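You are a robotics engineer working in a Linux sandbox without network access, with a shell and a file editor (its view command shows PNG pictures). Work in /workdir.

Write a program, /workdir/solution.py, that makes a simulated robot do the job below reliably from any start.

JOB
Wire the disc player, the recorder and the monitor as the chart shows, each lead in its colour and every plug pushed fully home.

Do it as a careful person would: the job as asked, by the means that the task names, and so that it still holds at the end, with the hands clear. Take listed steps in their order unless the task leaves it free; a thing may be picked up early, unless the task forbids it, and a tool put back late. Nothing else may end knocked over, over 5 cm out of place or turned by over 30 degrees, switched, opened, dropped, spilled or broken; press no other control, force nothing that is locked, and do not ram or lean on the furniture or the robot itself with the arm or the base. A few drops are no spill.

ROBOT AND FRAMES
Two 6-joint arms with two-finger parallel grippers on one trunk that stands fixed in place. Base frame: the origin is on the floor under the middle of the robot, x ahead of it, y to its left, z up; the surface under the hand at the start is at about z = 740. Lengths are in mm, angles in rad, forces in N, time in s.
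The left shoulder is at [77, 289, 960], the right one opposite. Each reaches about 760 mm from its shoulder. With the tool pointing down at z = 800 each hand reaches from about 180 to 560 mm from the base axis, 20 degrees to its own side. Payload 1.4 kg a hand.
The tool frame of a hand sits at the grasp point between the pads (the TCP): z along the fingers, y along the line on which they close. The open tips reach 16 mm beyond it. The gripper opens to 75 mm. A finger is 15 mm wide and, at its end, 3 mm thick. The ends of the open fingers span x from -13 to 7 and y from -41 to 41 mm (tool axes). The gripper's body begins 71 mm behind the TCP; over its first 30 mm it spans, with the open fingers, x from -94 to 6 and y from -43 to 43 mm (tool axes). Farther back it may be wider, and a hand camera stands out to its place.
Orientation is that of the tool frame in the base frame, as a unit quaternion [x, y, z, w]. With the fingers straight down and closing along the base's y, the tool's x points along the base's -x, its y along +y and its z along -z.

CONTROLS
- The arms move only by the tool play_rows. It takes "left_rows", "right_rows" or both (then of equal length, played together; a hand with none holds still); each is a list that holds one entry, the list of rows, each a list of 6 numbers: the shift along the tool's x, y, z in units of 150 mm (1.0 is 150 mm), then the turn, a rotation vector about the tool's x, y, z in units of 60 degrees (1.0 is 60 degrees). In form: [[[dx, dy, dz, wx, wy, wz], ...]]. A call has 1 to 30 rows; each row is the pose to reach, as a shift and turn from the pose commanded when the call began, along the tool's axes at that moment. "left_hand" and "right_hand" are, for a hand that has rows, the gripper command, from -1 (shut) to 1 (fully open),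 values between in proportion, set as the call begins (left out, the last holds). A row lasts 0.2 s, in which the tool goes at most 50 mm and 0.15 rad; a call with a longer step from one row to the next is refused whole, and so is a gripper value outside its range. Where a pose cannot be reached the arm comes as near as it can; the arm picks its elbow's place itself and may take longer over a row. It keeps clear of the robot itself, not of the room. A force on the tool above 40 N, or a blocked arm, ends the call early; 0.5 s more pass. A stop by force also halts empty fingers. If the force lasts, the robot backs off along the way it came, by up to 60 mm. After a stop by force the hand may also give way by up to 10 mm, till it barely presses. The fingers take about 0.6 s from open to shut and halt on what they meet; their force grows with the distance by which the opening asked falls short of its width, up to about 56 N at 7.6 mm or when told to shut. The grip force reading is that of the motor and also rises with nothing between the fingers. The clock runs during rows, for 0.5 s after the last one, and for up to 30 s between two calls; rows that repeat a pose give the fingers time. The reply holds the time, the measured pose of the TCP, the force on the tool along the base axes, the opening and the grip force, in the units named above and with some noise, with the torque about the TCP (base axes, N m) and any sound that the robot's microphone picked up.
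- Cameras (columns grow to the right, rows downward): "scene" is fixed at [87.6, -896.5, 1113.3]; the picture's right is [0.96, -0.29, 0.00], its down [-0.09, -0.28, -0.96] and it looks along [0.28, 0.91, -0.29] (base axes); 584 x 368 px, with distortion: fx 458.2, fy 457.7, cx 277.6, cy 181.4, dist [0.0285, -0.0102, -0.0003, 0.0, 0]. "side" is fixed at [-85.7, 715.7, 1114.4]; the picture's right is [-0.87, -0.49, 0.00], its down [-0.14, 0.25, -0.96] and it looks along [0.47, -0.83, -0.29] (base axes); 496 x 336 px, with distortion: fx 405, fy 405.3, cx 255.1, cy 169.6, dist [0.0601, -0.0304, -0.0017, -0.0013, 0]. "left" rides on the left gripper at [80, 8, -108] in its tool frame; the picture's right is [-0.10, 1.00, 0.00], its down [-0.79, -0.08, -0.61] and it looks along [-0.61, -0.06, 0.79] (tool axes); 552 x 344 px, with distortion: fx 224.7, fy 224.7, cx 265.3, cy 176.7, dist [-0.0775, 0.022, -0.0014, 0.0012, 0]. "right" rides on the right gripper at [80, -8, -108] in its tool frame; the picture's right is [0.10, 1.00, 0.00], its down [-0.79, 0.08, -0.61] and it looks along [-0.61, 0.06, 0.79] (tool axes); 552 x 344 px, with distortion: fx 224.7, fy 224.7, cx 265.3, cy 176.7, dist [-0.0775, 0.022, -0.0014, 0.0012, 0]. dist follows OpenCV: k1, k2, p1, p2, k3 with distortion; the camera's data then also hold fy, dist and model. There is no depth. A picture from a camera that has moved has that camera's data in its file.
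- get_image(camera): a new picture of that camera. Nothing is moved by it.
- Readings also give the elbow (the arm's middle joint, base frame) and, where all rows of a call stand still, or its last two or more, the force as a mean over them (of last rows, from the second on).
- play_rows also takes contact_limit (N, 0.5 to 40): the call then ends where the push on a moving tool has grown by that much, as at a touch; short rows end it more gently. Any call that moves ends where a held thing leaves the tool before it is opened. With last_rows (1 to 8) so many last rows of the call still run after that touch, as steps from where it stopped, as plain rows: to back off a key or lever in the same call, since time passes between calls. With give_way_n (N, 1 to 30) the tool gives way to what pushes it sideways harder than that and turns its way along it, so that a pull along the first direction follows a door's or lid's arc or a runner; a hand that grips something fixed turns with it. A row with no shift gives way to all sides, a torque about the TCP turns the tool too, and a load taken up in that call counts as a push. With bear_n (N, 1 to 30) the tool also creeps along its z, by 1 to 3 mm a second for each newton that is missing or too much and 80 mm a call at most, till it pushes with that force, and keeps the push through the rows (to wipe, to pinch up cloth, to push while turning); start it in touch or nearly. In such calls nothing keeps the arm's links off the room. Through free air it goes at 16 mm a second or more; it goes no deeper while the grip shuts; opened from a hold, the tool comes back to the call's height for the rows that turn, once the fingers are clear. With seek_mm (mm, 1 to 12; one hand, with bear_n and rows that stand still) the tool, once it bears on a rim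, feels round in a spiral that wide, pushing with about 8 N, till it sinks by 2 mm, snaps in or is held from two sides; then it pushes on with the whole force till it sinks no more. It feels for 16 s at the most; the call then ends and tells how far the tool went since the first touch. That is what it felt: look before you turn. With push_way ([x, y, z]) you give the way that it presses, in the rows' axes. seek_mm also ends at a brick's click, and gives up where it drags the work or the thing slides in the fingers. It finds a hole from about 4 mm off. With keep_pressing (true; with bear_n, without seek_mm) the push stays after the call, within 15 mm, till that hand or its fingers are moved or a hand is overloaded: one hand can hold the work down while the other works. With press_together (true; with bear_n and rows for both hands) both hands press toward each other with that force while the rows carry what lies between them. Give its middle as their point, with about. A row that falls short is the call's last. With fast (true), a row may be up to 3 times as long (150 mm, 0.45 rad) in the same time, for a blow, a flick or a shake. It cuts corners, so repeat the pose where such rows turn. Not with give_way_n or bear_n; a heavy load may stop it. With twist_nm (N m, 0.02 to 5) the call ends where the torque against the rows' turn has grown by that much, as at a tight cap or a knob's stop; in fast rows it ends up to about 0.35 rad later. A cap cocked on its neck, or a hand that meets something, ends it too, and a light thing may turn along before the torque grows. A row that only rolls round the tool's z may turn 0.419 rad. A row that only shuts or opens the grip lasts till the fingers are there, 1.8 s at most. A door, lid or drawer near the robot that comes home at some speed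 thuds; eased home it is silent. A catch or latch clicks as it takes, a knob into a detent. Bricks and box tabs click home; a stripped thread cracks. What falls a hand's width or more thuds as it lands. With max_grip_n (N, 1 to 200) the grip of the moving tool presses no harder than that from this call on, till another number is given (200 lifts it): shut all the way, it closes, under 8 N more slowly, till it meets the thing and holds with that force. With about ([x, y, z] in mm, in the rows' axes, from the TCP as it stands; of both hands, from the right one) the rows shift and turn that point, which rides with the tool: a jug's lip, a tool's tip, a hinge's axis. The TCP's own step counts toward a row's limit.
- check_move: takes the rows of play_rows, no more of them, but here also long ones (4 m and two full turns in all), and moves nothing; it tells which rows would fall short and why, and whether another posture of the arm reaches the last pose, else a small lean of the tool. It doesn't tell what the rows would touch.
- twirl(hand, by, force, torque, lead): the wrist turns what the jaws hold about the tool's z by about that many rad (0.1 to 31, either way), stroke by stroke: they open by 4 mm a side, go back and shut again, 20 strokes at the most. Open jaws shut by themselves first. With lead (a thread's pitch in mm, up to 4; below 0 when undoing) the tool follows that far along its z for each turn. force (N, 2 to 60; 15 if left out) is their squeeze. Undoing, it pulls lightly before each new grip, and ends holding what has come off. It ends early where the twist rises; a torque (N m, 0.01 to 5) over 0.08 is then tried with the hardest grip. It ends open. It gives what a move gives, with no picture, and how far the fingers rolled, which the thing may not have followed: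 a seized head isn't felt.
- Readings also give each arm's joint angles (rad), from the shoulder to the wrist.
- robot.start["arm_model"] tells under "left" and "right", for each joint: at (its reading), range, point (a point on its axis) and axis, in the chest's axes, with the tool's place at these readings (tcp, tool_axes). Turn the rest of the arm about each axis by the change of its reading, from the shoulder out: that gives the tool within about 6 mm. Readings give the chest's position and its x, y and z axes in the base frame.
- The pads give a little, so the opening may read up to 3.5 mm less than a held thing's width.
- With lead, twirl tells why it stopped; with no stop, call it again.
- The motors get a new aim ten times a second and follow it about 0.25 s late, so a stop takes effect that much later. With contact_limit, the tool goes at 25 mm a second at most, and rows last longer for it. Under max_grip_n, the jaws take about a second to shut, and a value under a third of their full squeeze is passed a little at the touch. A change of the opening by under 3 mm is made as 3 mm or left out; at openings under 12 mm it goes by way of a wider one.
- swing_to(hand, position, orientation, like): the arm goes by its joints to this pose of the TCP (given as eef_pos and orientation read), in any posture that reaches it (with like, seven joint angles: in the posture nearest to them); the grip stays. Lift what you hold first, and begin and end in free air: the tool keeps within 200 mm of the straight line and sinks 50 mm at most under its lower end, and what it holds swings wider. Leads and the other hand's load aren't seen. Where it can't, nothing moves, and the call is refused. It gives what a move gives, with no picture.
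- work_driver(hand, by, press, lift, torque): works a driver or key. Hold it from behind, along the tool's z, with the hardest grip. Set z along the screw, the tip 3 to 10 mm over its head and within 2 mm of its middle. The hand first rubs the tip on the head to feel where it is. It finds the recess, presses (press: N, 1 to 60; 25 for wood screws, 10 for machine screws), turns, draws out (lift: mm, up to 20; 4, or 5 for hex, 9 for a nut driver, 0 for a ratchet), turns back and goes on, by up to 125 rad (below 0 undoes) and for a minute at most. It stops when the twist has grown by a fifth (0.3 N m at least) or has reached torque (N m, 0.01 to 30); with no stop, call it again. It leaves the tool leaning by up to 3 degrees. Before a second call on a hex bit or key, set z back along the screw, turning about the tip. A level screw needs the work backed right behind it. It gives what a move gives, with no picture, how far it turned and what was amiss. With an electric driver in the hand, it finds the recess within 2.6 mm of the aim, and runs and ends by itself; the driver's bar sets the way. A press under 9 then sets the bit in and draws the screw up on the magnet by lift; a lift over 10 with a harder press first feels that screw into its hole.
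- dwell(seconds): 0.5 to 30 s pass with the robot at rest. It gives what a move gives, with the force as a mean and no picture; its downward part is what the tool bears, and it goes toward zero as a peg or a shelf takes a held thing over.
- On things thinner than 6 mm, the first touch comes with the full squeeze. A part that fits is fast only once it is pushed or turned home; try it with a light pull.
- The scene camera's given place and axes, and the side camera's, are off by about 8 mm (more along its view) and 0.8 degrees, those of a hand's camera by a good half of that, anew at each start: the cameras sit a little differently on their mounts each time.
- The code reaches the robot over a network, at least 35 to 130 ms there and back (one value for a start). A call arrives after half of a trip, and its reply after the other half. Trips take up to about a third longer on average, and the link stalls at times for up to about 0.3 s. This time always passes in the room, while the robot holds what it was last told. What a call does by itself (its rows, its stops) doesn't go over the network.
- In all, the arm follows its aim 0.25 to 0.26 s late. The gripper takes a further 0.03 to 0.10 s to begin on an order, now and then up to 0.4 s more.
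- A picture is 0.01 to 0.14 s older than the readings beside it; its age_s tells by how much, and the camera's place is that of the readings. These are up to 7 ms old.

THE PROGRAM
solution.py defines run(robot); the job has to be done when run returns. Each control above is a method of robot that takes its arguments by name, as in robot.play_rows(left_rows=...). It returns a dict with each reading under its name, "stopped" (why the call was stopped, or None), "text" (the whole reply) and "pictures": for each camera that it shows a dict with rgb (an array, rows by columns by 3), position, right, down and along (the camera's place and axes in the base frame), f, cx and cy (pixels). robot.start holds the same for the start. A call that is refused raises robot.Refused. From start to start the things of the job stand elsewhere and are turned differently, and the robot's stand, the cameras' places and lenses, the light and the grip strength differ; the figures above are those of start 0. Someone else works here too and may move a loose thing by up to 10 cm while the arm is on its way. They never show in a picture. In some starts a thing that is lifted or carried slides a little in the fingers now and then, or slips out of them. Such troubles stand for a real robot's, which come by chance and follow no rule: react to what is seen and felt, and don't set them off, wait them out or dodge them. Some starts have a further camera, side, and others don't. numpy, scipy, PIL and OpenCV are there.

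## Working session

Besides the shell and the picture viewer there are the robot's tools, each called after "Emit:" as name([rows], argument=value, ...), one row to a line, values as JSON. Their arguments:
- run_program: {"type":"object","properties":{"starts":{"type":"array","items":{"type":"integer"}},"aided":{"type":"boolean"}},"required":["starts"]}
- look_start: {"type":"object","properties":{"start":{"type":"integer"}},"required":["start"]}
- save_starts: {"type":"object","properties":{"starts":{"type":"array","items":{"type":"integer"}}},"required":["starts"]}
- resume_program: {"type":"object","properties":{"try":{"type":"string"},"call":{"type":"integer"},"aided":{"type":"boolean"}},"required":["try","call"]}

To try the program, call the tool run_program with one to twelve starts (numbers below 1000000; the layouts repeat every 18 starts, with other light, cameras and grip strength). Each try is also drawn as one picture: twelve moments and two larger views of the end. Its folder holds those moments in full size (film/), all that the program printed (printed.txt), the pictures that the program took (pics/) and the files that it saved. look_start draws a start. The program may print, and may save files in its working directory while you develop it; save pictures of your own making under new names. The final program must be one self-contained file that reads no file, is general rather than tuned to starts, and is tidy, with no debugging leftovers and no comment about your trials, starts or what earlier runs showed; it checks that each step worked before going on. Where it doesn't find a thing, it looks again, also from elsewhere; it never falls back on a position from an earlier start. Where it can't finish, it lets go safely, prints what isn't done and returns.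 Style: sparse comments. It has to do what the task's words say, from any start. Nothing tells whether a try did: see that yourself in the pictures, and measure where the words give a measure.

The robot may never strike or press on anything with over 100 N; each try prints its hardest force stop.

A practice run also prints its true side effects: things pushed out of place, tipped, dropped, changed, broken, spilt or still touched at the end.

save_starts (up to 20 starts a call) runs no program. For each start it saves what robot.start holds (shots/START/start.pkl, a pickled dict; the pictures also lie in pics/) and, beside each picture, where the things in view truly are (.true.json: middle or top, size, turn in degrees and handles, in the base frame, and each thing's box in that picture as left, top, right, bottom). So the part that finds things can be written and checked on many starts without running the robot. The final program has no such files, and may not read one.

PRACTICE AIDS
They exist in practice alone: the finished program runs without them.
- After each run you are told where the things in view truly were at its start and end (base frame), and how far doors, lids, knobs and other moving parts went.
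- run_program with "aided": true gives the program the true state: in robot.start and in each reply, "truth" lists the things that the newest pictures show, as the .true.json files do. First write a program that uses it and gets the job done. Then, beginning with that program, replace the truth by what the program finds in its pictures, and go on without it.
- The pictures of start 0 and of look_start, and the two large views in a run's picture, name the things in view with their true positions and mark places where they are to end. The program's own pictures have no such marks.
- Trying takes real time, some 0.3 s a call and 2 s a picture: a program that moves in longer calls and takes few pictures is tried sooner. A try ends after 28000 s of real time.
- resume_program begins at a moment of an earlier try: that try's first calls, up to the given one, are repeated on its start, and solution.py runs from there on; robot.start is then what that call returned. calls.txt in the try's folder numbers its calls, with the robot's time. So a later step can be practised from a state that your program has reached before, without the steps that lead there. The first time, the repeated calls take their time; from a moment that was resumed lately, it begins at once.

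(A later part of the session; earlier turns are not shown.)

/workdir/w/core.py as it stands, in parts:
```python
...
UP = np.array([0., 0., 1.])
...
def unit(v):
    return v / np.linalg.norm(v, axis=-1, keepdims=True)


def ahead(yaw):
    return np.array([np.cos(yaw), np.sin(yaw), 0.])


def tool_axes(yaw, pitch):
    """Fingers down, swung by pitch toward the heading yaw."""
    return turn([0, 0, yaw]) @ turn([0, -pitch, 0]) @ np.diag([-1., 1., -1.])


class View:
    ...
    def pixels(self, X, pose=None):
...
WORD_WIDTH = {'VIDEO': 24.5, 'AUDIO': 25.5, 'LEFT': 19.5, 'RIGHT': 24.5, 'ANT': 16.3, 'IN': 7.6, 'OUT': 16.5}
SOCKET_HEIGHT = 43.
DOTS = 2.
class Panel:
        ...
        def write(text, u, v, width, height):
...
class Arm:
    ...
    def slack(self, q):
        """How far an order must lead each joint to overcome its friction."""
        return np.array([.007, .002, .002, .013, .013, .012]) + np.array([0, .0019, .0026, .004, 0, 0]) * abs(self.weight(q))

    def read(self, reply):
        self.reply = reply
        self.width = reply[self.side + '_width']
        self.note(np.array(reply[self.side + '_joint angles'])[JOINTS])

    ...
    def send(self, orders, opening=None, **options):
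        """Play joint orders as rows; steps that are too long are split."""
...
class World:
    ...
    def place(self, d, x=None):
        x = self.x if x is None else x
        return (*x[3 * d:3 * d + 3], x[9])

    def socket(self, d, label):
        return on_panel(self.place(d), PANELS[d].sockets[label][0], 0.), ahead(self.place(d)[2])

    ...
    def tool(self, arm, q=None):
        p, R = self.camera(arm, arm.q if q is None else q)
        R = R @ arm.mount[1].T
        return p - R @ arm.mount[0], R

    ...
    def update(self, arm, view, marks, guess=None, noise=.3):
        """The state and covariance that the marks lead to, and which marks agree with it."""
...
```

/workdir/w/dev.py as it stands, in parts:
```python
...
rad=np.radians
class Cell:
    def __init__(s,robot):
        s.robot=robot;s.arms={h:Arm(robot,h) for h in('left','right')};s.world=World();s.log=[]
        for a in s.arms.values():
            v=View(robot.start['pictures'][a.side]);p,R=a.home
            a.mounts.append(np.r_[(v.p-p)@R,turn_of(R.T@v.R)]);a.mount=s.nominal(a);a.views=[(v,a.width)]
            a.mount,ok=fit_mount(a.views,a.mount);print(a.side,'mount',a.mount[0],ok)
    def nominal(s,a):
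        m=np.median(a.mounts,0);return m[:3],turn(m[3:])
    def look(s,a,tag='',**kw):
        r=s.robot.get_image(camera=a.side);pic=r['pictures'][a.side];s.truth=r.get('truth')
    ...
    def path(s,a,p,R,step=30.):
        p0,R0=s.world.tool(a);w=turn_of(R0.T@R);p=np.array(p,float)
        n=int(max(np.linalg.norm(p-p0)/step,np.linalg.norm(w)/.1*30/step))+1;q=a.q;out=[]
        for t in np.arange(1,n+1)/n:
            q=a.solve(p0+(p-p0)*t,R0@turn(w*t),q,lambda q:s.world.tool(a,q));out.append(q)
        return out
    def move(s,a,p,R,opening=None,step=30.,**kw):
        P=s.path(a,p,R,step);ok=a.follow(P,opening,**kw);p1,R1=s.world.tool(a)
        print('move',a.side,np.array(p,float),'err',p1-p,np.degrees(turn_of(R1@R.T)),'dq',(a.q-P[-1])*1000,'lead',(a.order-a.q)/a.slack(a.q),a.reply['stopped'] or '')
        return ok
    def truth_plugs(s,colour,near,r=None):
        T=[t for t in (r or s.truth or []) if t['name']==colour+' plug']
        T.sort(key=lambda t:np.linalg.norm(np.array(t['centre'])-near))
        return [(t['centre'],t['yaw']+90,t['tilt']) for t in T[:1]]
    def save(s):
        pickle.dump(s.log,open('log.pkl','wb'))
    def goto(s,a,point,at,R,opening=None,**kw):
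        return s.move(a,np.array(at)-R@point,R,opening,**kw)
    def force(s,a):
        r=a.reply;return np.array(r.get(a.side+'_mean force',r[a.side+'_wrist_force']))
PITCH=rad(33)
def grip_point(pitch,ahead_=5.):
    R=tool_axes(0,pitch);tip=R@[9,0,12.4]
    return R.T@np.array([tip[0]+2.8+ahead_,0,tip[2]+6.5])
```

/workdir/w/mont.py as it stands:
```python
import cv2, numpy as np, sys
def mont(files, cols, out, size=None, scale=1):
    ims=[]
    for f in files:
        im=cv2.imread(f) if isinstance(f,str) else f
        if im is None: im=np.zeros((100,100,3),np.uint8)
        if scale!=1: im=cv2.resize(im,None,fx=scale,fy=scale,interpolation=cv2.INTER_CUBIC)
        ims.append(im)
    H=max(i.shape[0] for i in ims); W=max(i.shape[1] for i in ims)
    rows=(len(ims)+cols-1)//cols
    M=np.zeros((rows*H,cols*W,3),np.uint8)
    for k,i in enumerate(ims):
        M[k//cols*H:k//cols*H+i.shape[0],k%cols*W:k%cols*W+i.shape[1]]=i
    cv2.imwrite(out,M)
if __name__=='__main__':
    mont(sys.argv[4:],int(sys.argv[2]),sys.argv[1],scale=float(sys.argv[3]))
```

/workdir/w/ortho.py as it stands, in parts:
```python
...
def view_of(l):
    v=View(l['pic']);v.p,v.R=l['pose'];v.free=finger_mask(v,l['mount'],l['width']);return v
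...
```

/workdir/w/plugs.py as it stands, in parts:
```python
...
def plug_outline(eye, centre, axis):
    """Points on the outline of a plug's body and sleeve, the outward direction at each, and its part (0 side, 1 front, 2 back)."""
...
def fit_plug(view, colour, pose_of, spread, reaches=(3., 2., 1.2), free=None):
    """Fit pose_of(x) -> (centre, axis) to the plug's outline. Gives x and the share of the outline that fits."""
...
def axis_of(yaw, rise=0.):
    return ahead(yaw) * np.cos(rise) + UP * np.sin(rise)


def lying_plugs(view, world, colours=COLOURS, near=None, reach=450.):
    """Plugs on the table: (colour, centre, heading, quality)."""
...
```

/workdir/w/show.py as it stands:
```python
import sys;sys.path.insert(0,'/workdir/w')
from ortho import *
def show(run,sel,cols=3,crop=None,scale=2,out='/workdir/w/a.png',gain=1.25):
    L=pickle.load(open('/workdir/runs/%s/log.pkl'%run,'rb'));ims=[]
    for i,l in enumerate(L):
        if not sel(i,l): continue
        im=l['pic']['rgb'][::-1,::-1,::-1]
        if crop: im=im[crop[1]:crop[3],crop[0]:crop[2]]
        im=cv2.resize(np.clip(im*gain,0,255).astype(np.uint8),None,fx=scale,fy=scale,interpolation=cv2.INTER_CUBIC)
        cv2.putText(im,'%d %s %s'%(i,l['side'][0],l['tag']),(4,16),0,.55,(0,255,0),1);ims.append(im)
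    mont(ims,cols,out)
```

View /workdir/w/a.png

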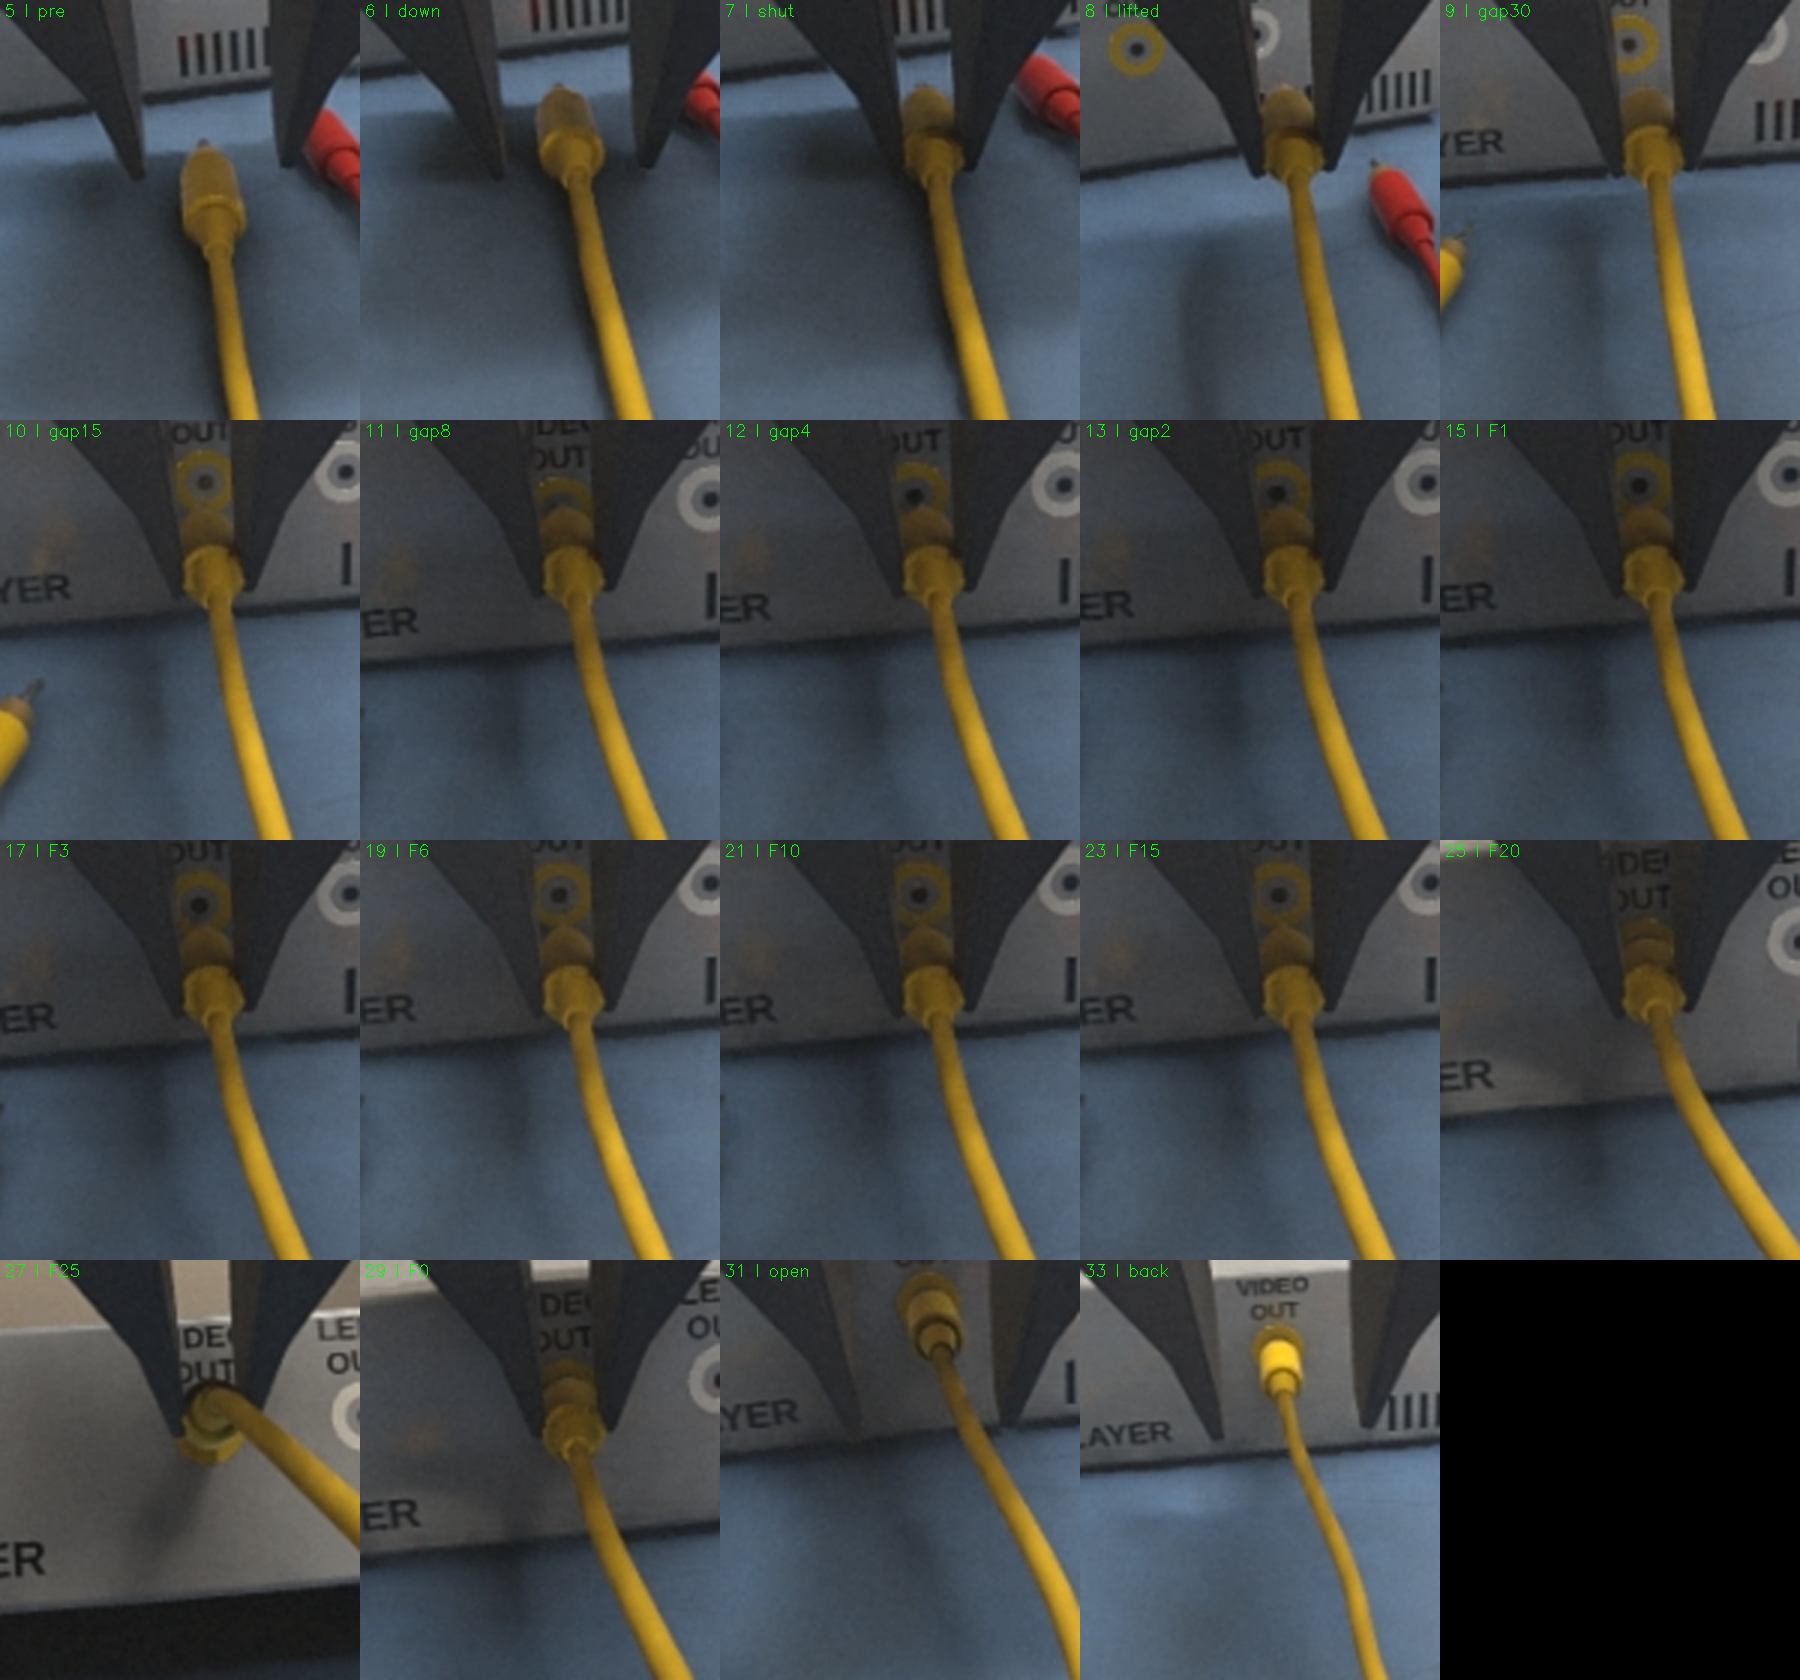

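View /workdir/w/b.png

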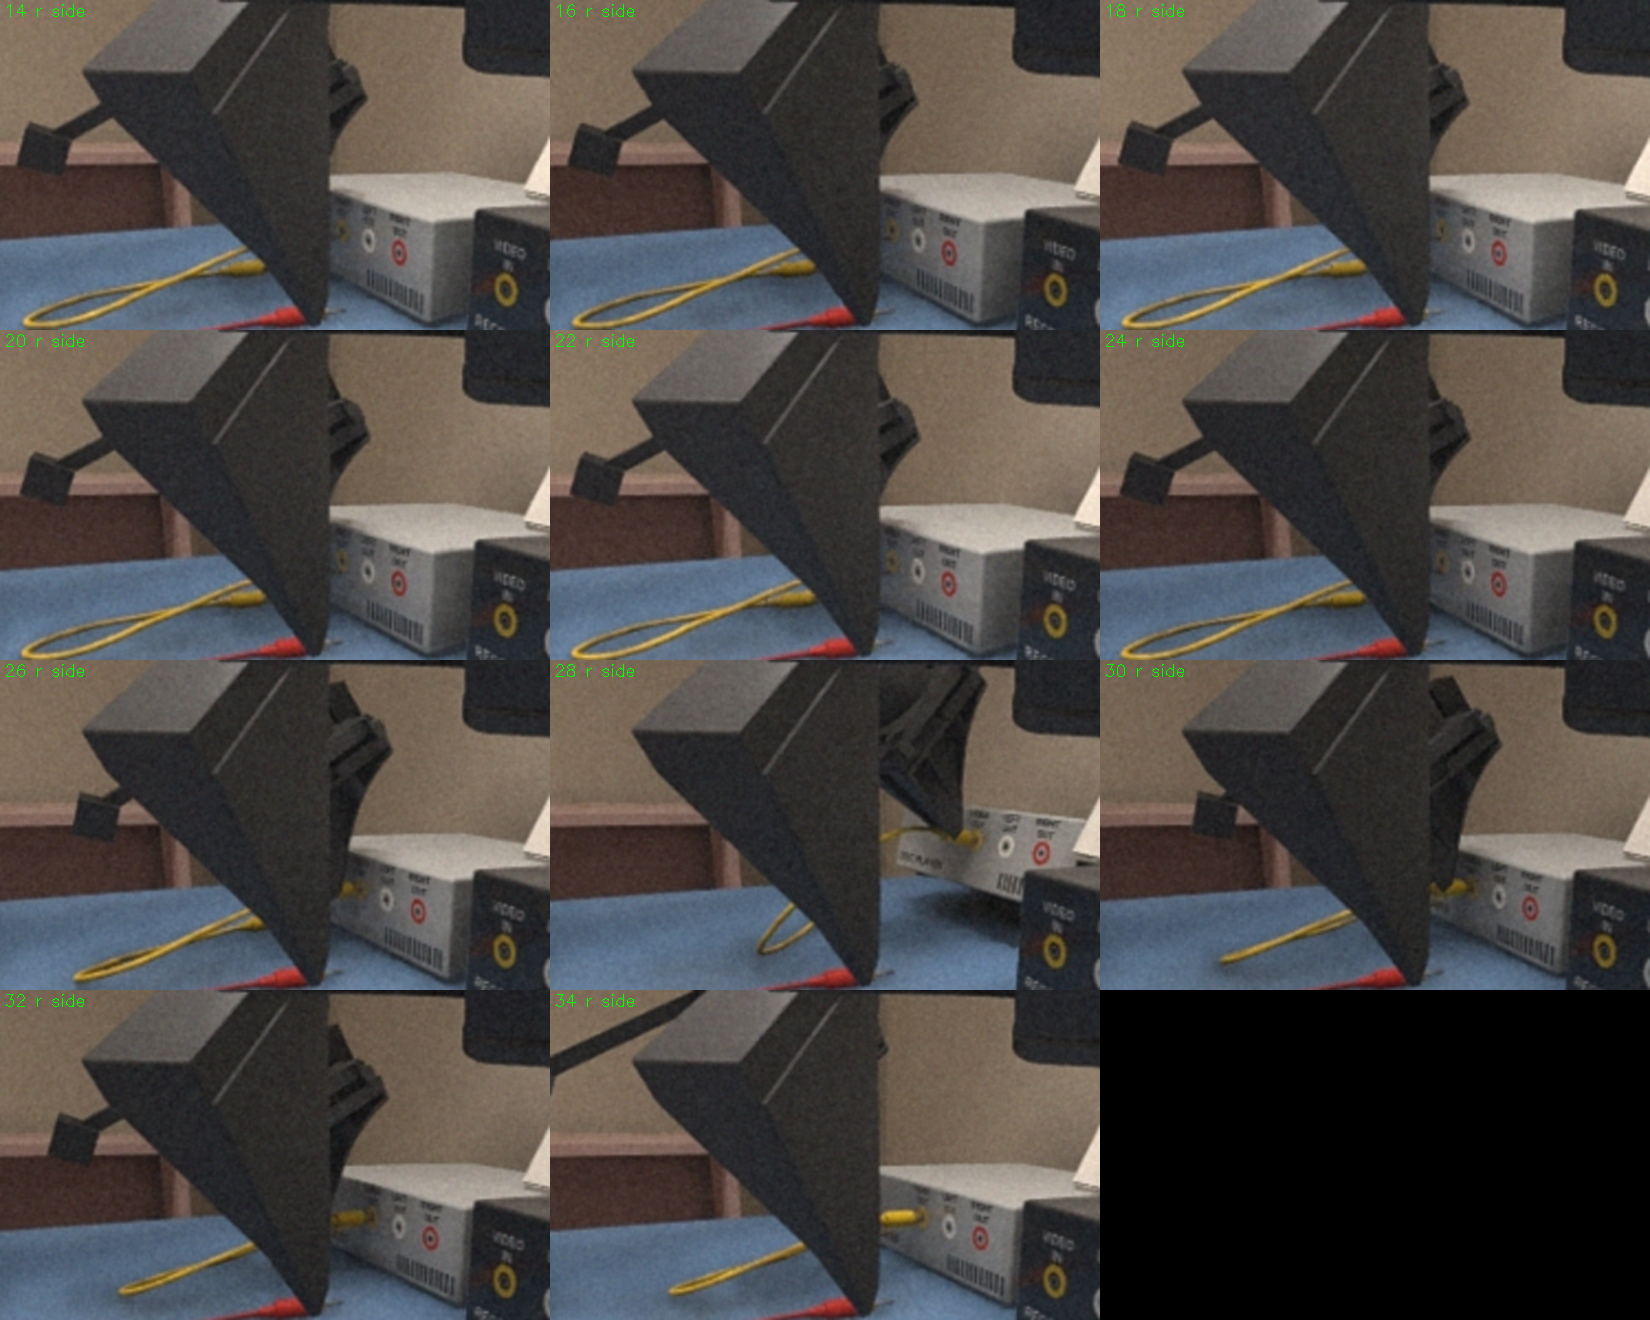

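```bash
cd /workdir && cat > w/t2.py <<'E'
import sys;sys.path.insert(0,'/workdir/w')
from plugs import *
from ortho import *
np.set_printoptions(precision=2,suppress=True,linewidth=200)
L=pickle.load(open('/workdir/runs/006_start0/log.pkl','rb'))
ims=[]
for i in (4,5,6,7):
    l=L[i];v=view_of(l);c=np.array([398,256.5,747]);
    print(i,l['tag'],l['x'][:10],'eye',v.p,'tool',l['tool'][0])
    for z in (747,745,743):
        c=v.p+(np.array([398,256.5,747])-v.p)*(z-v.p[2])/(747-v.p[2])
        x,q=fit_plug(v,'yellow',lambda x:(c+[x[0],x[1],0],axis_of(-.13+x[2])),np.array([5,5,.2]))
        print('   z',z,c+[x[0],x[1],0],np.degrees(x[2]-.13),q,v.last[4].cost)
    x,q=fit_plug(v,'yellow',lambda x:(c+x[:3],axis_of(-.13+x[3],x[4])),np.array([15,5,8,.2,.05]))
    print('  free',c+x[:3],np.degrees(x[3:]-[.13,0]),q,v.last[4].cost)
    im=cv2.resize(np.clip(v.rgb[...,::-1]*1.5,0,255).astype(np.uint8),None,fx=8,fy=8,interpolation=cv2.INTER_CUBIC)
    for p in v.pixels(plug_outline(v.p,c+x[:3],axis_of(-.13+x[3],x[4]))[0]): cv2.circle(im,tuple(np.round(p*8+3.5).astype(int)),2,(0,255,0),-1)
    for p in v.last[0]: cv2.circle(im,tuple(np.round(p*8+3.5).astype(int)),2,(255,0,255),-1)
    p=v.pixels(c+x[:3]+31*axis_of(-.13+x[3],x[4]));cv2.circle(im,tuple(np.round(p*8+3.5).astype(int)),3,(0,0,255),-1)
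    p=(v.pixels(c)*8).astype(int);ims.append(im[p[1]-300:p[1]+300,p[0]-220:p[0]+220][::-1,::-1].copy())
mont(ims,4,'w/a.png')
E
python w/t2.py
```

```text
4 pre [ 481.06  289.33    0.1   504.23  116.41   -0.    514.84 -284.65   -0.05  783.44] eye [261.93 273.83 833.36] tool [386.09 255.41 790.07]
   z 747 [397.11 256.63 747.  ] -5.816211852730523 1.0 20.28542854492991
   z 745 [401.16 256.06 745.  ] -6.82593158234501 1.0 12.551139773292608
   z 743 [404.25 255.65 743.  ] -7.0021697116735915 1.0 5.858920928962321
  free [405.78 255.45 741.98] [-7.03 -1.23] 1.0 3.1107002953994747
5 pre [ 480.91  289.35    0.1   504.08  116.48   -0.    514.76 -284.6    -0.05  783.45] eye [267.19 278.15 812.69] tool [391.1  256.85 770.01]
   z 747 [398.78 256.29 747.  ] -8.107317223012316 1.0 23.853506177325496
   z 745 [401.6  255.99 745.  ] -7.381390210365076 1.0 14.49693521775746
   z 743 [405.06 255.43 743.  ] -7.213162854669063 1.0 6.0467023313898
  free [406.87 255.13 741.95] [-7.2  -0.42] 1.0 4.3708662438002435
6 down [ 480.73  289.48    0.1   503.92  116.64   -0.    514.69 -284.45   -0.05  783.41] eye [266.36 281.05 799.1 ] tool [389.48 257.44 755.36]
   z 747 [397.53 256.58 747.  ] -7.98584855839738 1.0 27.64396747488595
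   z 745 [400.9 256.2 745. ] -7.406211795078926 1.0 17.636749768520406
   z 743 [405.04 255.4  743.  ] -7.261867344612462 1.0 9.604100205757094
  free [406.35 255.12 742.38] [-7.23 -0.46] 1.0 8.54587046766415
7 shut [ 480.69  289.5     0.1   503.88  116.68   -0.    514.69 -284.44   -0.05  783.38] eye [267.81 281.53 798.25] tool [391.13 257.43 755.36]
   z 747 [395.37 255.96 747.  ] -10.322816988767194 0.5494505494505495 10.255983377069066
   z 745 [400.34 256.2  745.  ] -8.263654087127954 0.4945054945054945 3.2833630206495643
   z 743 [406.8  254.83 743.  ] -8.350626935056644 0.5494505494505495 2.980431473658666
  free [404.79 255.14 743.06] [-6.39  2.54] 0.5494505494505495 1.7635225011242
```

View /workdir/w/a.png

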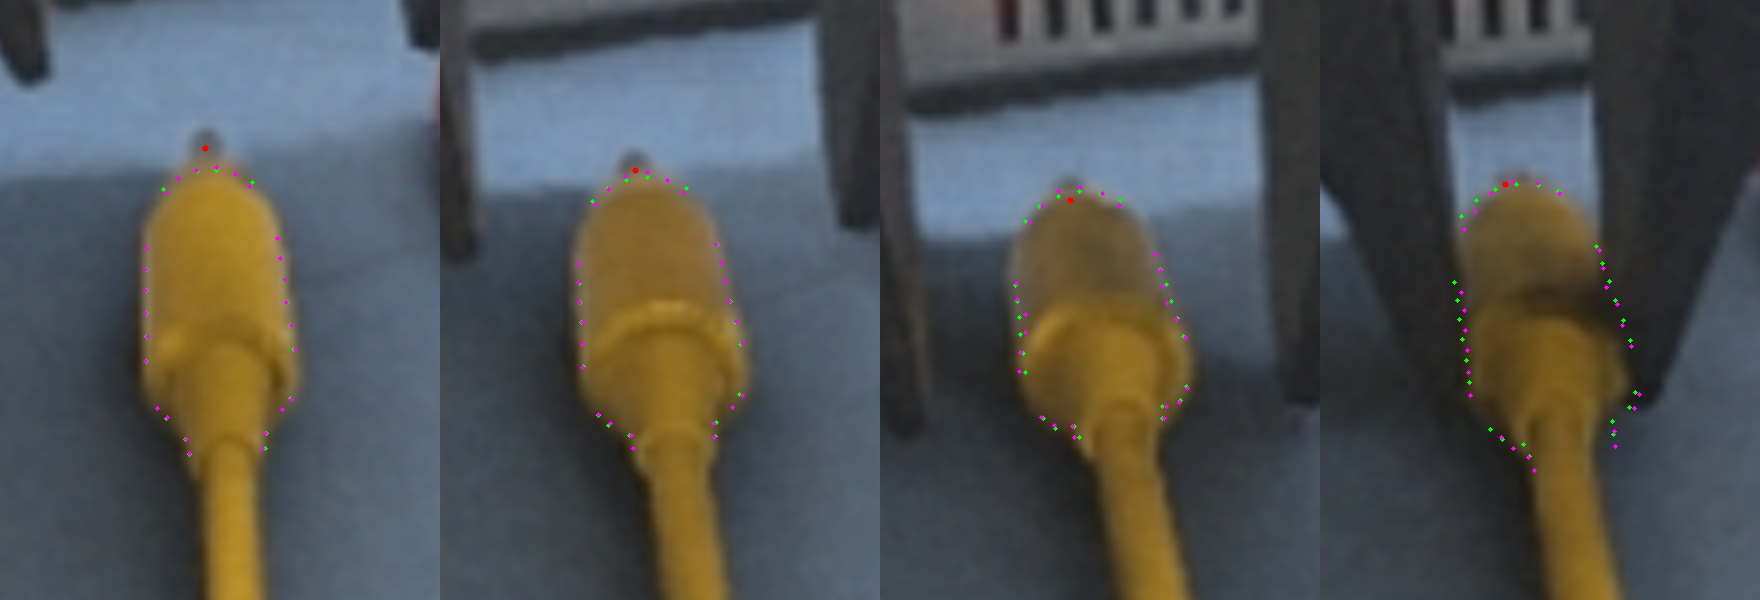

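```bash
cd /workdir && sed -i 's/^SOCKET_HEIGHT = 43\./SOCKET_HEIGHT = 45./' w/core.py && python - <<'E'
s=open('/workdir/w/dev.py').read()
s=s.replace('''class Cell:
    def __init__(s,robot):
        s.robot=robot;''','''class Counted:
    def __init__(s,r,n=0): s.r=r;s.n=n;s.start=r.start;s.Refused=r.Refused
    def __getattr__(s,k):
        f=getattr(s.r,k)
        def g(**kw):
            s.n+=1;r=f(**kw)
            extra=[l for l in r.get('text','').split('\\n') if not l.startswith(('left','right','time','chest')) and k!='get_image']
            if extra or r.get('stopped'): print('   TEXT',r.get('stopped'),extra)
            return r
        return g
def resume(robot,run,name):
    st=pickle.load(open('/workdir/runs/%s/snap_%s.pkl'%(run,name),'rb'))
    c=Cell.__new__(Cell);c.__dict__.update(st);c.robot=Counted(robot,st['n']);c.log=[]
    for a in c.arms.values(): a.robot=c.robot
    return c
class Cell:
    def snap(s,name):
        print('SNAP',name,'call',s.robot.n)
        for a in s.arms.values(): a.robot=None
        pickle.dump({**{k:v for k,v in s.__dict__.items() if k not in('robot','log')},'n':s.robot.n},open('snap_%s.pkl'%name,'wb'))
        for a in s.arms.values(): a.robot=s.robot
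    def __init__(s,robot):
        robot=Counted(robot);s.robot=robot;''')
open('/workdir/w/dev.py','w').write(s)
E
cat > solution.py <<'E'
import sys
sys.path.insert(0,'/workdir/w')
from dev import *
def run(robot):
    c=Cell(robot);L,R=c.arms['left'],c.arms['right'];W=c.world
    try:
        c.move(R,[290,-380,950],tool_axes(0,0))
        for p,yaw,pitch,o in[([320,40,870],0,25,75),([330,230,860],10,25,0)]:
            c.move(L,p,tool_axes(rad(yaw),rad(pitch)),o,rest=2);v=c.look(L,search=True)
        c.move(R,[320,-100,870],tool_axes(0,rad(25)),rest=2);c.look(R,search=True)
        c.move(R,[400,20,830],tool_axes(rad(50),rad(35)),rest=2);c.look(R,search=True)
        c.move(R,[425,140,785],tool_axes(rad(85),rad(38)),rest=2);c.look(R)
        a=L;PITCH=rad(28);G=grip_point(PITCH);c.G=G
        P=[f for f in lying_plugs(v,W,['yellow'])];P.sort(key=lambda f:f[1][1]);_,cen,yaw,_,_=P[0];print(P)
        for h in(35,14):
            c.goto(a,G,cen+UP*h,tool_axes(yaw,PITCH),28,rest=2);v=c.look(a,'pre')
            P=lying_plugs(v,W,['yellow'],cen,30);print(P);_,cen,yaw,_,_=P[0]
        c.look(R,'side')
        for h in(3,1,-1,-3):
            c.goto(a,G,cen+UP*h,tool_axes(yaw,PITCH),28,rest=2,step=8);v=c.look(a,'down%d'%h);print(c.force(a))
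        print(lying_plugs(v,W,['yellow'],cen,30));c.look(R,'side')
        a.send([a.order]*4,0);v=c.look(a,'shut');print(c.truth_plugs('yellow',cen));c.look(R,'side')
        p,Rt=W.tool(a);print('plug in hand',(cen-p)@Rt,G);c.held=(cen-p)@Rt;c.axis=Rt.T@unit(np.cross(Rt[:,1],UP))
        c.goto(a,c.held,cen+UP*38-ahead(yaw)*10,tool_axes(yaw,PITCH),rest=2);v=c.look(a,'lifted');print(c.truth_plugs('yellow',cen));c.look(R,'side')
        T=c.held+c.axis*31
        for gap in(40,30):
            s,d=W.socket(0,'VIDEO OUT')
            c.goto(a,T,s-d*gap,tool_axes(W.place(0)[2],PITCH),rest=2,step=15);v=c.look(a,'gap%d'%gap);print(c.truth_plugs('yellow',s))
        c.look(R,'side');c.snap('gap30')
        Rt=tool_axes(W.place(0)[2],PITCH)
        q0=c.path(a,s-d*28-Rt@T,Rt,step=50)[-1];q1=c.path(a,s-d*4-Rt@T,Rt,step=50)[-1];lead=np.sign(q1-q0)*a.slack(q0);print('dq/step',(q1-q0)/24*1000,'slack',a.slack(q0)*1000)
        for k in range(25):
            q=q0+(q1-q0)*k/24;a.send([q+lead]*2)
            p,R1=W.tool(a);print(k,'lead',(a.order-a.q)*1000,'tip',p+R1@T-s)
        c.look(a,'end');c.look(R,'side');c.snap('gap4')
    finally:
        c.save()
E
```

```text
(no output)
```

Emit:
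run_program(starts=[0], aided=true)

```text
start 0: the program ran to its end; ended at 72 s after 63 calls; force stops 0; side effects: av yellow lead0 b is still touched; picture: runs/007_start0/film.png
truly, at the start (base frame, mm): yellow lead middle [302.0, 311.0, 743.0]; yellow plug middle [411.0, 338.0, 746.0], turned -97.0 degrees; yellow plug middle [401.0, 259.0, 746.0], turned -97.0 degrees; white lead middle [298.0, -35.0, 744.0]; white plug middle [397.0, -16.0, 746.0], turned -108.0 degrees; white plug middle [394.0, -103.0, 746.0], turned -107.0 degrees; red lead middle [313.0, 193.0, 743.0]; red plug middle [421.0, 224.0, 746.0], turned -95.0 degrees; red plug middle [414.0, 144.0, 746.0], turned -95.0 degrees; black lead middle [336.0, -97.0, 743.0]; black plug middle [440.0, -71.0, 746.0], turned -98.0 degrees; black plug middle [429.0, -151.0, 746.0], turned -98.0 degrees; yellow lead middle [332.0, -415.0, 743.0]; yellow plug middle [437.0, -374.0, 746.0], turned -90.0 degrees; yellow plug middle [437.0, -454.0, 746.0], turned -90.0 degrees; white lead middle [283.0, -183.0, 743.0]
truly, at the end (base frame, mm): yellow lead middle [325.0, 304.0, 755.0]; yellow plug middle [411.0, 340.0, 747.0], turned -99.0 degrees; yellow plug middle [443.0, 288.0, 784.0], turned -85.0 degrees; white lead middle [298.0, -35.0, 744.0]; white plug middle [397.0, -16.0, 746.0], turned -108.0 degrees; white plug middle [394.0, -103.0, 746.0], turned -107.0 degrees; red lead middle [313.0, 193.0, 743.0]; red plug middle [421.0, 224.0, 746.0], turned -95.0 degrees; red plug middle [414.0, 144.0, 746.0], turned -95.0 degrees; black lead middle [336.0, -97.0, 743.0]; black plug middle [440.0, -71.0, 746.0], turned -98.0 degrees; black plug middle [429.0, -151.0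, 746.0], turned -98.0 degrees; yellow lead middle [332.0, -415.0, 743.0]; yellow plug middle [437.0, -374.0, 746.0], turned -90.0 degrees; yellow plug middle [437.0, -454.0, 746.0], turned -90.0 degrees; white lead middle [283.0, -183.0, 743.0]
2.25] lead [-0.82  1.08 -1.65  1.02 -0.69 -0.81] 
look left gap30 7 [True, True, True] jump [-0.08 -0.02 -0.02] [0.07 0.01 0.09] 0.09s
[([420.0, 287.0, 785.0], 5.0, 90)]
look right side 0 [True, True, True] jump [ 0. -0.  0.] [ 0.  0. -0.] 0.05s
SNAP gap30 call 36
dq/step [-0.46  2.88 -4.45  1.52 -0.21 -0.42] slack [ 7.   16.19 13.8  16.69 13.   12.  ]
0 lead [ -5.66  19.78 -22.6   13.59 -10.67  -8.85] tip [-31.68  -2.41  -1.41]
1 lead [ -6.12  17.66 -25.05  15.11  -8.88  -9.26] tip [-31.73  -2.79  -2.71]
2 lead [ -6.59  20.54 -29.5   16.64  -9.08  -7.68] tip [-31.73  -2.76  -2.71]
3 lead [ -7.05  21.42 -26.96  18.16  -9.29  -8.1 ] tip [-29.12  -2.93  -1.5 ]
4 lead [ -6.51  19.3  -26.41  19.69  -9.5   -8.51] tip [-27.87  -2.61  -1.95]
5 lead [ -6.98  19.18 -23.86  19.21  -9.71  -8.93] tip [-25.92  -2.74  -1.31]
6 lead [ -7.44  18.06 -24.31  18.74  -9.91  -9.35] tip [-25.42  -2.77  -1.9 ]
7 lead [ -7.91  18.94 -25.76  20.26 -10.12  -8.76] tip [-24.51  -2.81  -1.81]
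8 lead [ -8.37  16.82 -23.22  18.78 -10.33  -9.18] tip [-23.17  -2.89  -2.04]
9 lead [ -8.84  17.7  -25.67  20.31 -10.54  -9.6 ] tip [-22.68  -2.92  -2.23]
10 lead [ -9.3   15.58 -21.12  17.83 -10.74 -10.01] tip [-20.74  -3.04  -2.01]
11 lead [ -5.77  17.46 -22.57  17.36  -8.95  -6.43] tip [-20.11  -1.81  -1.77]
12 lead [ -6.23  16.34 -22.02  17.88  -9.16  -6.85] tip [-18.95  -1.88  -1.98]
13 lead [ -6.7   19.22 -26.48  19.41  -9.37  -7.26] tip [-18.95  -1.88  -1.98]
14 lead [ -7.16  22.1  -23.93  16.93  -9.58  -7.68] tip [-16.98  -2.    -0.42]
15 lead [ -5.63  21.99 -22.38  15.46  -9.78  -8.09] tip [-15.7   -1.27  -0.18]
16 lead [ -6.09  22.87 -23.83  14.98  -7.99  -8.51] tip [-15.29  -1.68  -0.33]
17 lead [ -6.56  23.75 -24.29  14.51  -8.2   -8.93] tip [-14.46  -1.73  -0.17]
18 lead [ -7.02  21.63 -25.74  15.03  -8.41  -9.34] tip [-14.32  -1.73  -1.35]
19 lead [ -7.48  20.51 -25.19  16.56  -8.61  -7.76] tip [-12.93  -1.78  -1.47]
20 lead [ -7.95  20.39 -23.64  18.08  -8.82  -8.18] tip [-10.94  -1.89  -0.92]
21 lead [ -8.41  21.27 -23.09  17.61  -9.03  -8.59] tip [-9.69 -1.96 -0.48]
22 lead [ -7.88  22.15 -24.55  17.13  -9.24  -9.01] tip [-9.27 -1.58 -0.61]
23 lead [ -8.34  20.03 -20.    13.65  -9.44  -9.43] tip [-7.61 -1.67 -0.52]
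24 lead [ -8.81  20.91 -22.45  13.18  -9.65  -9.84] tip [-7.61 -1.67 -0.95]
look left end 7 [True, True, True] jump [-0.19 -0.02 -0.15] [-0.07  0.05 -0.04] 0.09s
look right side 4 [True, True, True] jump [ 2.31 -1.97 -1.15] [ 0.06 -0.07  0.17] 0.06s
SNAP gap4 call 63
```

```bash
cd /workdir && cut -c1-230 runs/007_start0/printed.txt | tail -n +10; python -c "
import sys;sys.path.insert(0,'w')
from show import *
show('007_start0',lambda i,l:l['tag']=='side',3,(200,60,380,220),3.3,'w/b.png',1.6)
"
```

```text
move right [400.  20. 830.] err [ 0.17 -0.22 -1.84] [ 0.15  0.22 -0.28] dq [-1.46  4.2   1.63 -4.99 -1.43  5.05] lead [-0.79  0.8  -1.1  -0.71 -0.89 -1.42] 
look right  15 [True, True, True] jump [-0.72  2.01 -0.67] [-0.27  0.05  0.05] 0.14s
move right [425. 140. 785.] err [-2.47 -0.23 -2.86] [-0.13  0.2   0.  ] dq [ 3.27  0.07 10.99 -8.27  0.69  3.17] lead [ 0.53  1.   -1.65  1.49 -1.05 -1.26] 
look right  0 [True, True, True] jump [ 0.   -0.12  0.06] [ 0.06  0.02 -0.02] 0.05s
[('yellow', array([399.34, 255.78, 746.72]), np.float64(-0.10056727494570158), np.float64(0.8076923076923077), np.float32(0.9831583)), ('yellow', array([409.62, 335.65, 746.72]), np.float64(-0.08212437986260945), np.float64(0.8461
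move left [393.7  256.35 790.39] err [-1.02 -0.42 -1.19] [-0.17  0.05 -0.05] dq [ 0.07  1.48  5.01 -5.77 -3.07  0.63] lead [-1.01  0.9  -1.48 -0.65 -0.76 -1.05] 
look left pre 4 [True, True, True] jump [-0.48 -1.53  0.07] [-0.31  0.22  0.16] 0.11s
[('yellow', array([403.34, 256.66, 746.7 ]), np.float64(-0.12796232571108504), np.float64(1.0), np.float32(0.97983766))]
move left [397.71 257.38 769.37] err [-2.13 -0.69 -3.38] [ 0.03  0.36 -0.19] dq [ 1.8   9.12  3.29 -7.41 -0.51 -0.43] lead [-1.47  0.42  0.74 -0.56 -0.71 -0.94] 
look left pre 7 [True, True, True] jump [0.22 0.5  1.04] [-0.   -0.09  0.06] 0.11s
[('yellow', array([401.93, 257.  , 746.74]), np.float64(-0.1317333763677365), np.float64(1.0), np.float32(0.87880874))]
look right side 0 [True, True, True] jump [ 0. -0.  0.] [ 0.  0. -0.] 0.05s
move left [396.3  257.74 758.41] err [0.74 0.89 0.91] [0.11 0.04 0.11] dq [-2.04 -1.36 -3.78  6.71  1.97 -0.92] lead [-1.17  0.58  1.09 -0.95 -0.92 -0.93] 
look left down3 6 [True, True, True] jump [-0.67 -0.21 -0.21] [ 0.02  0.06 -0.01] 0.10s
[ 0.1  -1.44  2.5 ]
move left [396.3  257.74 756.41] err [-0.04 -0.96  0.94] [ 0.06 -0.24 -0.46] dq [ 5.61 -4.48  3.3  -2.68 -0.93 -5.19] lead [ 0.2   0.91  0.79 -0.81 -0.84 -0.52] 
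look left down1 6 [True, True, True] jump [0.95 0.14 0.03] [ 0.04 -0.04  0.14] 0.10s
[-0.27  0.46  3.96]
move left [396.3  257.74 754.41] err [ 0.29 -0.49  2.62] [ 0.06 -0.21 -0.14] dq [ -1.76 -10.14   0.82   5.8    0.89  -0.46] lead [-0.75  1.55  0.67 -1.15 -0.87  1.04] 
look left down-1 7 [True, True, True] jump [-0.01 -0.46  0.08] [-0.01  0.02 -0.05] 0.10s
[-1.41  0.35  7.07]
move left [396.3  257.74 752.41] err [ 0.74 -0.97  4.85] [ 0.03 -0.3  -0.18] dq [  1.59 -17.86  -0.7   13.51   1.02  -0.78] lead [-0.91  2.69  0.79 -1.99 -0.94  1.06] 
look left down-3 7 [True, True, True] jump [-0.16  0.09  0.12] [-0.01  0.04  0.05] 0.13s
[-3.47 -0.09 12.07]
[('yellow', array([402.65, 255.71, 746.55]), np.float64(-0.13448605136254638), np.float64(1.0), np.float32(0.8176915))]
look right side 0 [True, True, True] jump [ 0. -0.  0.] [ 0.  0. -0.] 0.05s
look left shut 6 [True, True, True] jump [-0.23 -0.22  0.2 ] [-0.03 -0.   -0.03] 0.06s
[([401.0, 259.0, 747.0], -8.0, 90)]
look right side 0 [True, True, True] jump [ 0. -0.  0.] [ 0.  0. -0.] 0.03s
plug in hand [ 0.85  0.71 11.45] [-0.94  0.   10.32]
move left [387.34 258.21 795.25] err [ 0.14  0.94 -0.45] [0.22 0.03 0.43] dq [-1.07  0.75 -0.62 -1.3   4.89  5.88] lead [-0.62 -1.05 -0.95  1.08  0.62  0.51] 
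look left lifted 4 [True, True, True] jump [-0.99 -0.1  -0.52] [-0.23  0.15 -0.07] 0.11s
[([391.0, 260.0, 783.0], -7.0, 89)]
look right side 0 [True, True, True] jump [ 0. -0.  0.] [ 0.  0. -0.] 0.05s
move left [405.37 281.99 795.81] err [-2.38 -1.42 -0.89] [-0.01  0.11  0.01] dq [ 5.09 -1.2   8.02 -3.33  2.15  4.77] lead [-1.34  1.03 -1.6   1.15  0.83  0.6 ] 
look left gap40 6 [True, True, True] jump [-0.5  -0.08  0.27] [-0.13 -0.01  0.19] 0.09s
[([409.0, 284.0, 784.0], 5.0, 90)]
move left [414.47 283.18 795.79] err [-0.68  0.81  0.22] [-0.05  0.1   0.06] dq [-2.79 -2.05  1.1   2.47 -4.07 -2.25] lead [-0.82  1.08 -1.65  1.02 -0.69 -0.81] 
look left gap30 7 [True, True, True] jump [-0.08 -0.02 -0.02] [0.07 0.01 0.09] 0.09s
[([420.0, 287.0, 785.0], 5.0, 90)]
look right side 0 [True, True, True] jump [ 0. -0.  0.] [ 0.  0. -0.] 0.05s
SNAP gap30 call 36
dq/step [-0.46  2.88 -4.45  1.52 -0.21 -0.42] slack [ 7.   16.19 13.8  16.69 13.   12.  ]
0 lead [ -5.66  19.78 -22.6   13.59 -10.67  -8.85] tip [-31.68  -2.41  -1.41]
1 lead [ -6.12  17.66 -25.05  15.11  -8.88  -9.26] tip [-31.73  -2.79  -2.71]
2 lead [ -6.59  20.54 -29.5   16.64  -9.08  -7.68] tip [-31.73  -2.76  -2.71]
3 lead [ -7.05  21.42 -26.96  18.16  -9.29  -8.1 ] tip [-29.12  -2.93  -1.5 ]
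4 lead [ -6.51  19.3  -26.41  19.69  -9.5   -8.51] tip [-27.87  -2.61  -1.95]
5 lead [ -6.98  19.18 -23.86  19.21  -9.71  -8.93] tip [-25.92  -2.74  -1.31]
6 lead [ -7.44  18.06 -24.31  18.74  -9.91  -9.35] tip [-25.42  -2.77  -1.9 ]
7 lead [ -7.91  18.94 -25.76  20.26 -10.12  -8.76] tip [-24.51  -2.81  -1.81]
8 lead [ -8.37  16.82 -23.22  18.78 -10.33  -9.18] tip [-23.17  -2.89  -2.04]
9 lead [ -8.84  17.7  -25.67  20.31 -10.54  -9.6 ] tip [-22.68  -2.92  -2.23]
10 lead [ -9.3   15.58 -21.12  17.83 -10.74 -10.01] tip [-20.74  -3.04  -2.01]
11 lead [ -5.77  17.46 -22.57  17.36  -8.95  -6.43] tip [-20.11  -1.81  -1.77]
12 lead [ -6.23  16.34 -22.02  17.88  -9.16  -6.85] tip [-18.95  -1.88  -1.98]
13 lead [ -6.7   19.22 -26.48  19.41  -9.37  -7.26] tip [-18.95  -1.88  -1.98]
14 lead [ -7.16  22.1  -23.93  16.93  -9.58  -7.68] tip [-16.98  -2.    -0.42]
15 lead [ -5.63  21.99 -22.38  15.46  -9.78  -8.09] tip [-15.7   -1.27  -0.18]
16 lead [ -6.09  22.87 -23.83  14.98  -7.99  -8.51] tip [-15.29  -1.68  -0.33]
17 lead [ -6.56  23.75 -24.29  14.51  -8.2   -8.93] tip [-14.46  -1.73  -0.17]
18 lead [ -7.02  21.63 -25.74  15.03  -8.41  -9.34] tip [-14.32  -1.73  -1.35]
19 lead [ -7.48  20.51 -25.19  16.56  -8.61  -7.76] tip [-12.93  -1.78  -1.47]
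20 lead [ -7.95  20.39 -23.64  18.08  -8.82  -8.18] tip [-10.94  -1.89  -0.92]
21 lead [ -8.41  21.27 -23.09  17.61  -9.03  -8.59] tip [-9.69 -1.96 -0.48]
22 lead [ -7.88  22.15 -24.55  17.13  -9.24  -9.01] tip [-9.27 -1.58 -0.61]
23 lead [ -8.34  20.03 -20.    13.65  -9.44  -9.43] tip [-7.61 -1.67 -0.52]
24 lead [ -8.81  20.91 -22.45  13.18  -9.65  -9.84] tip [-7.61 -1.67 -0.95]
look left end 7 [True, True, True] jump [-0.19 -0.02 -0.15] [-0.07  0.05 -0.04] 0.09s
look right side 4 [True, True, True] jump [ 2.31 -1.97 -1.15] [ 0.06 -0.07  0.17] 0.06s
SNAP gap4 call 63
```

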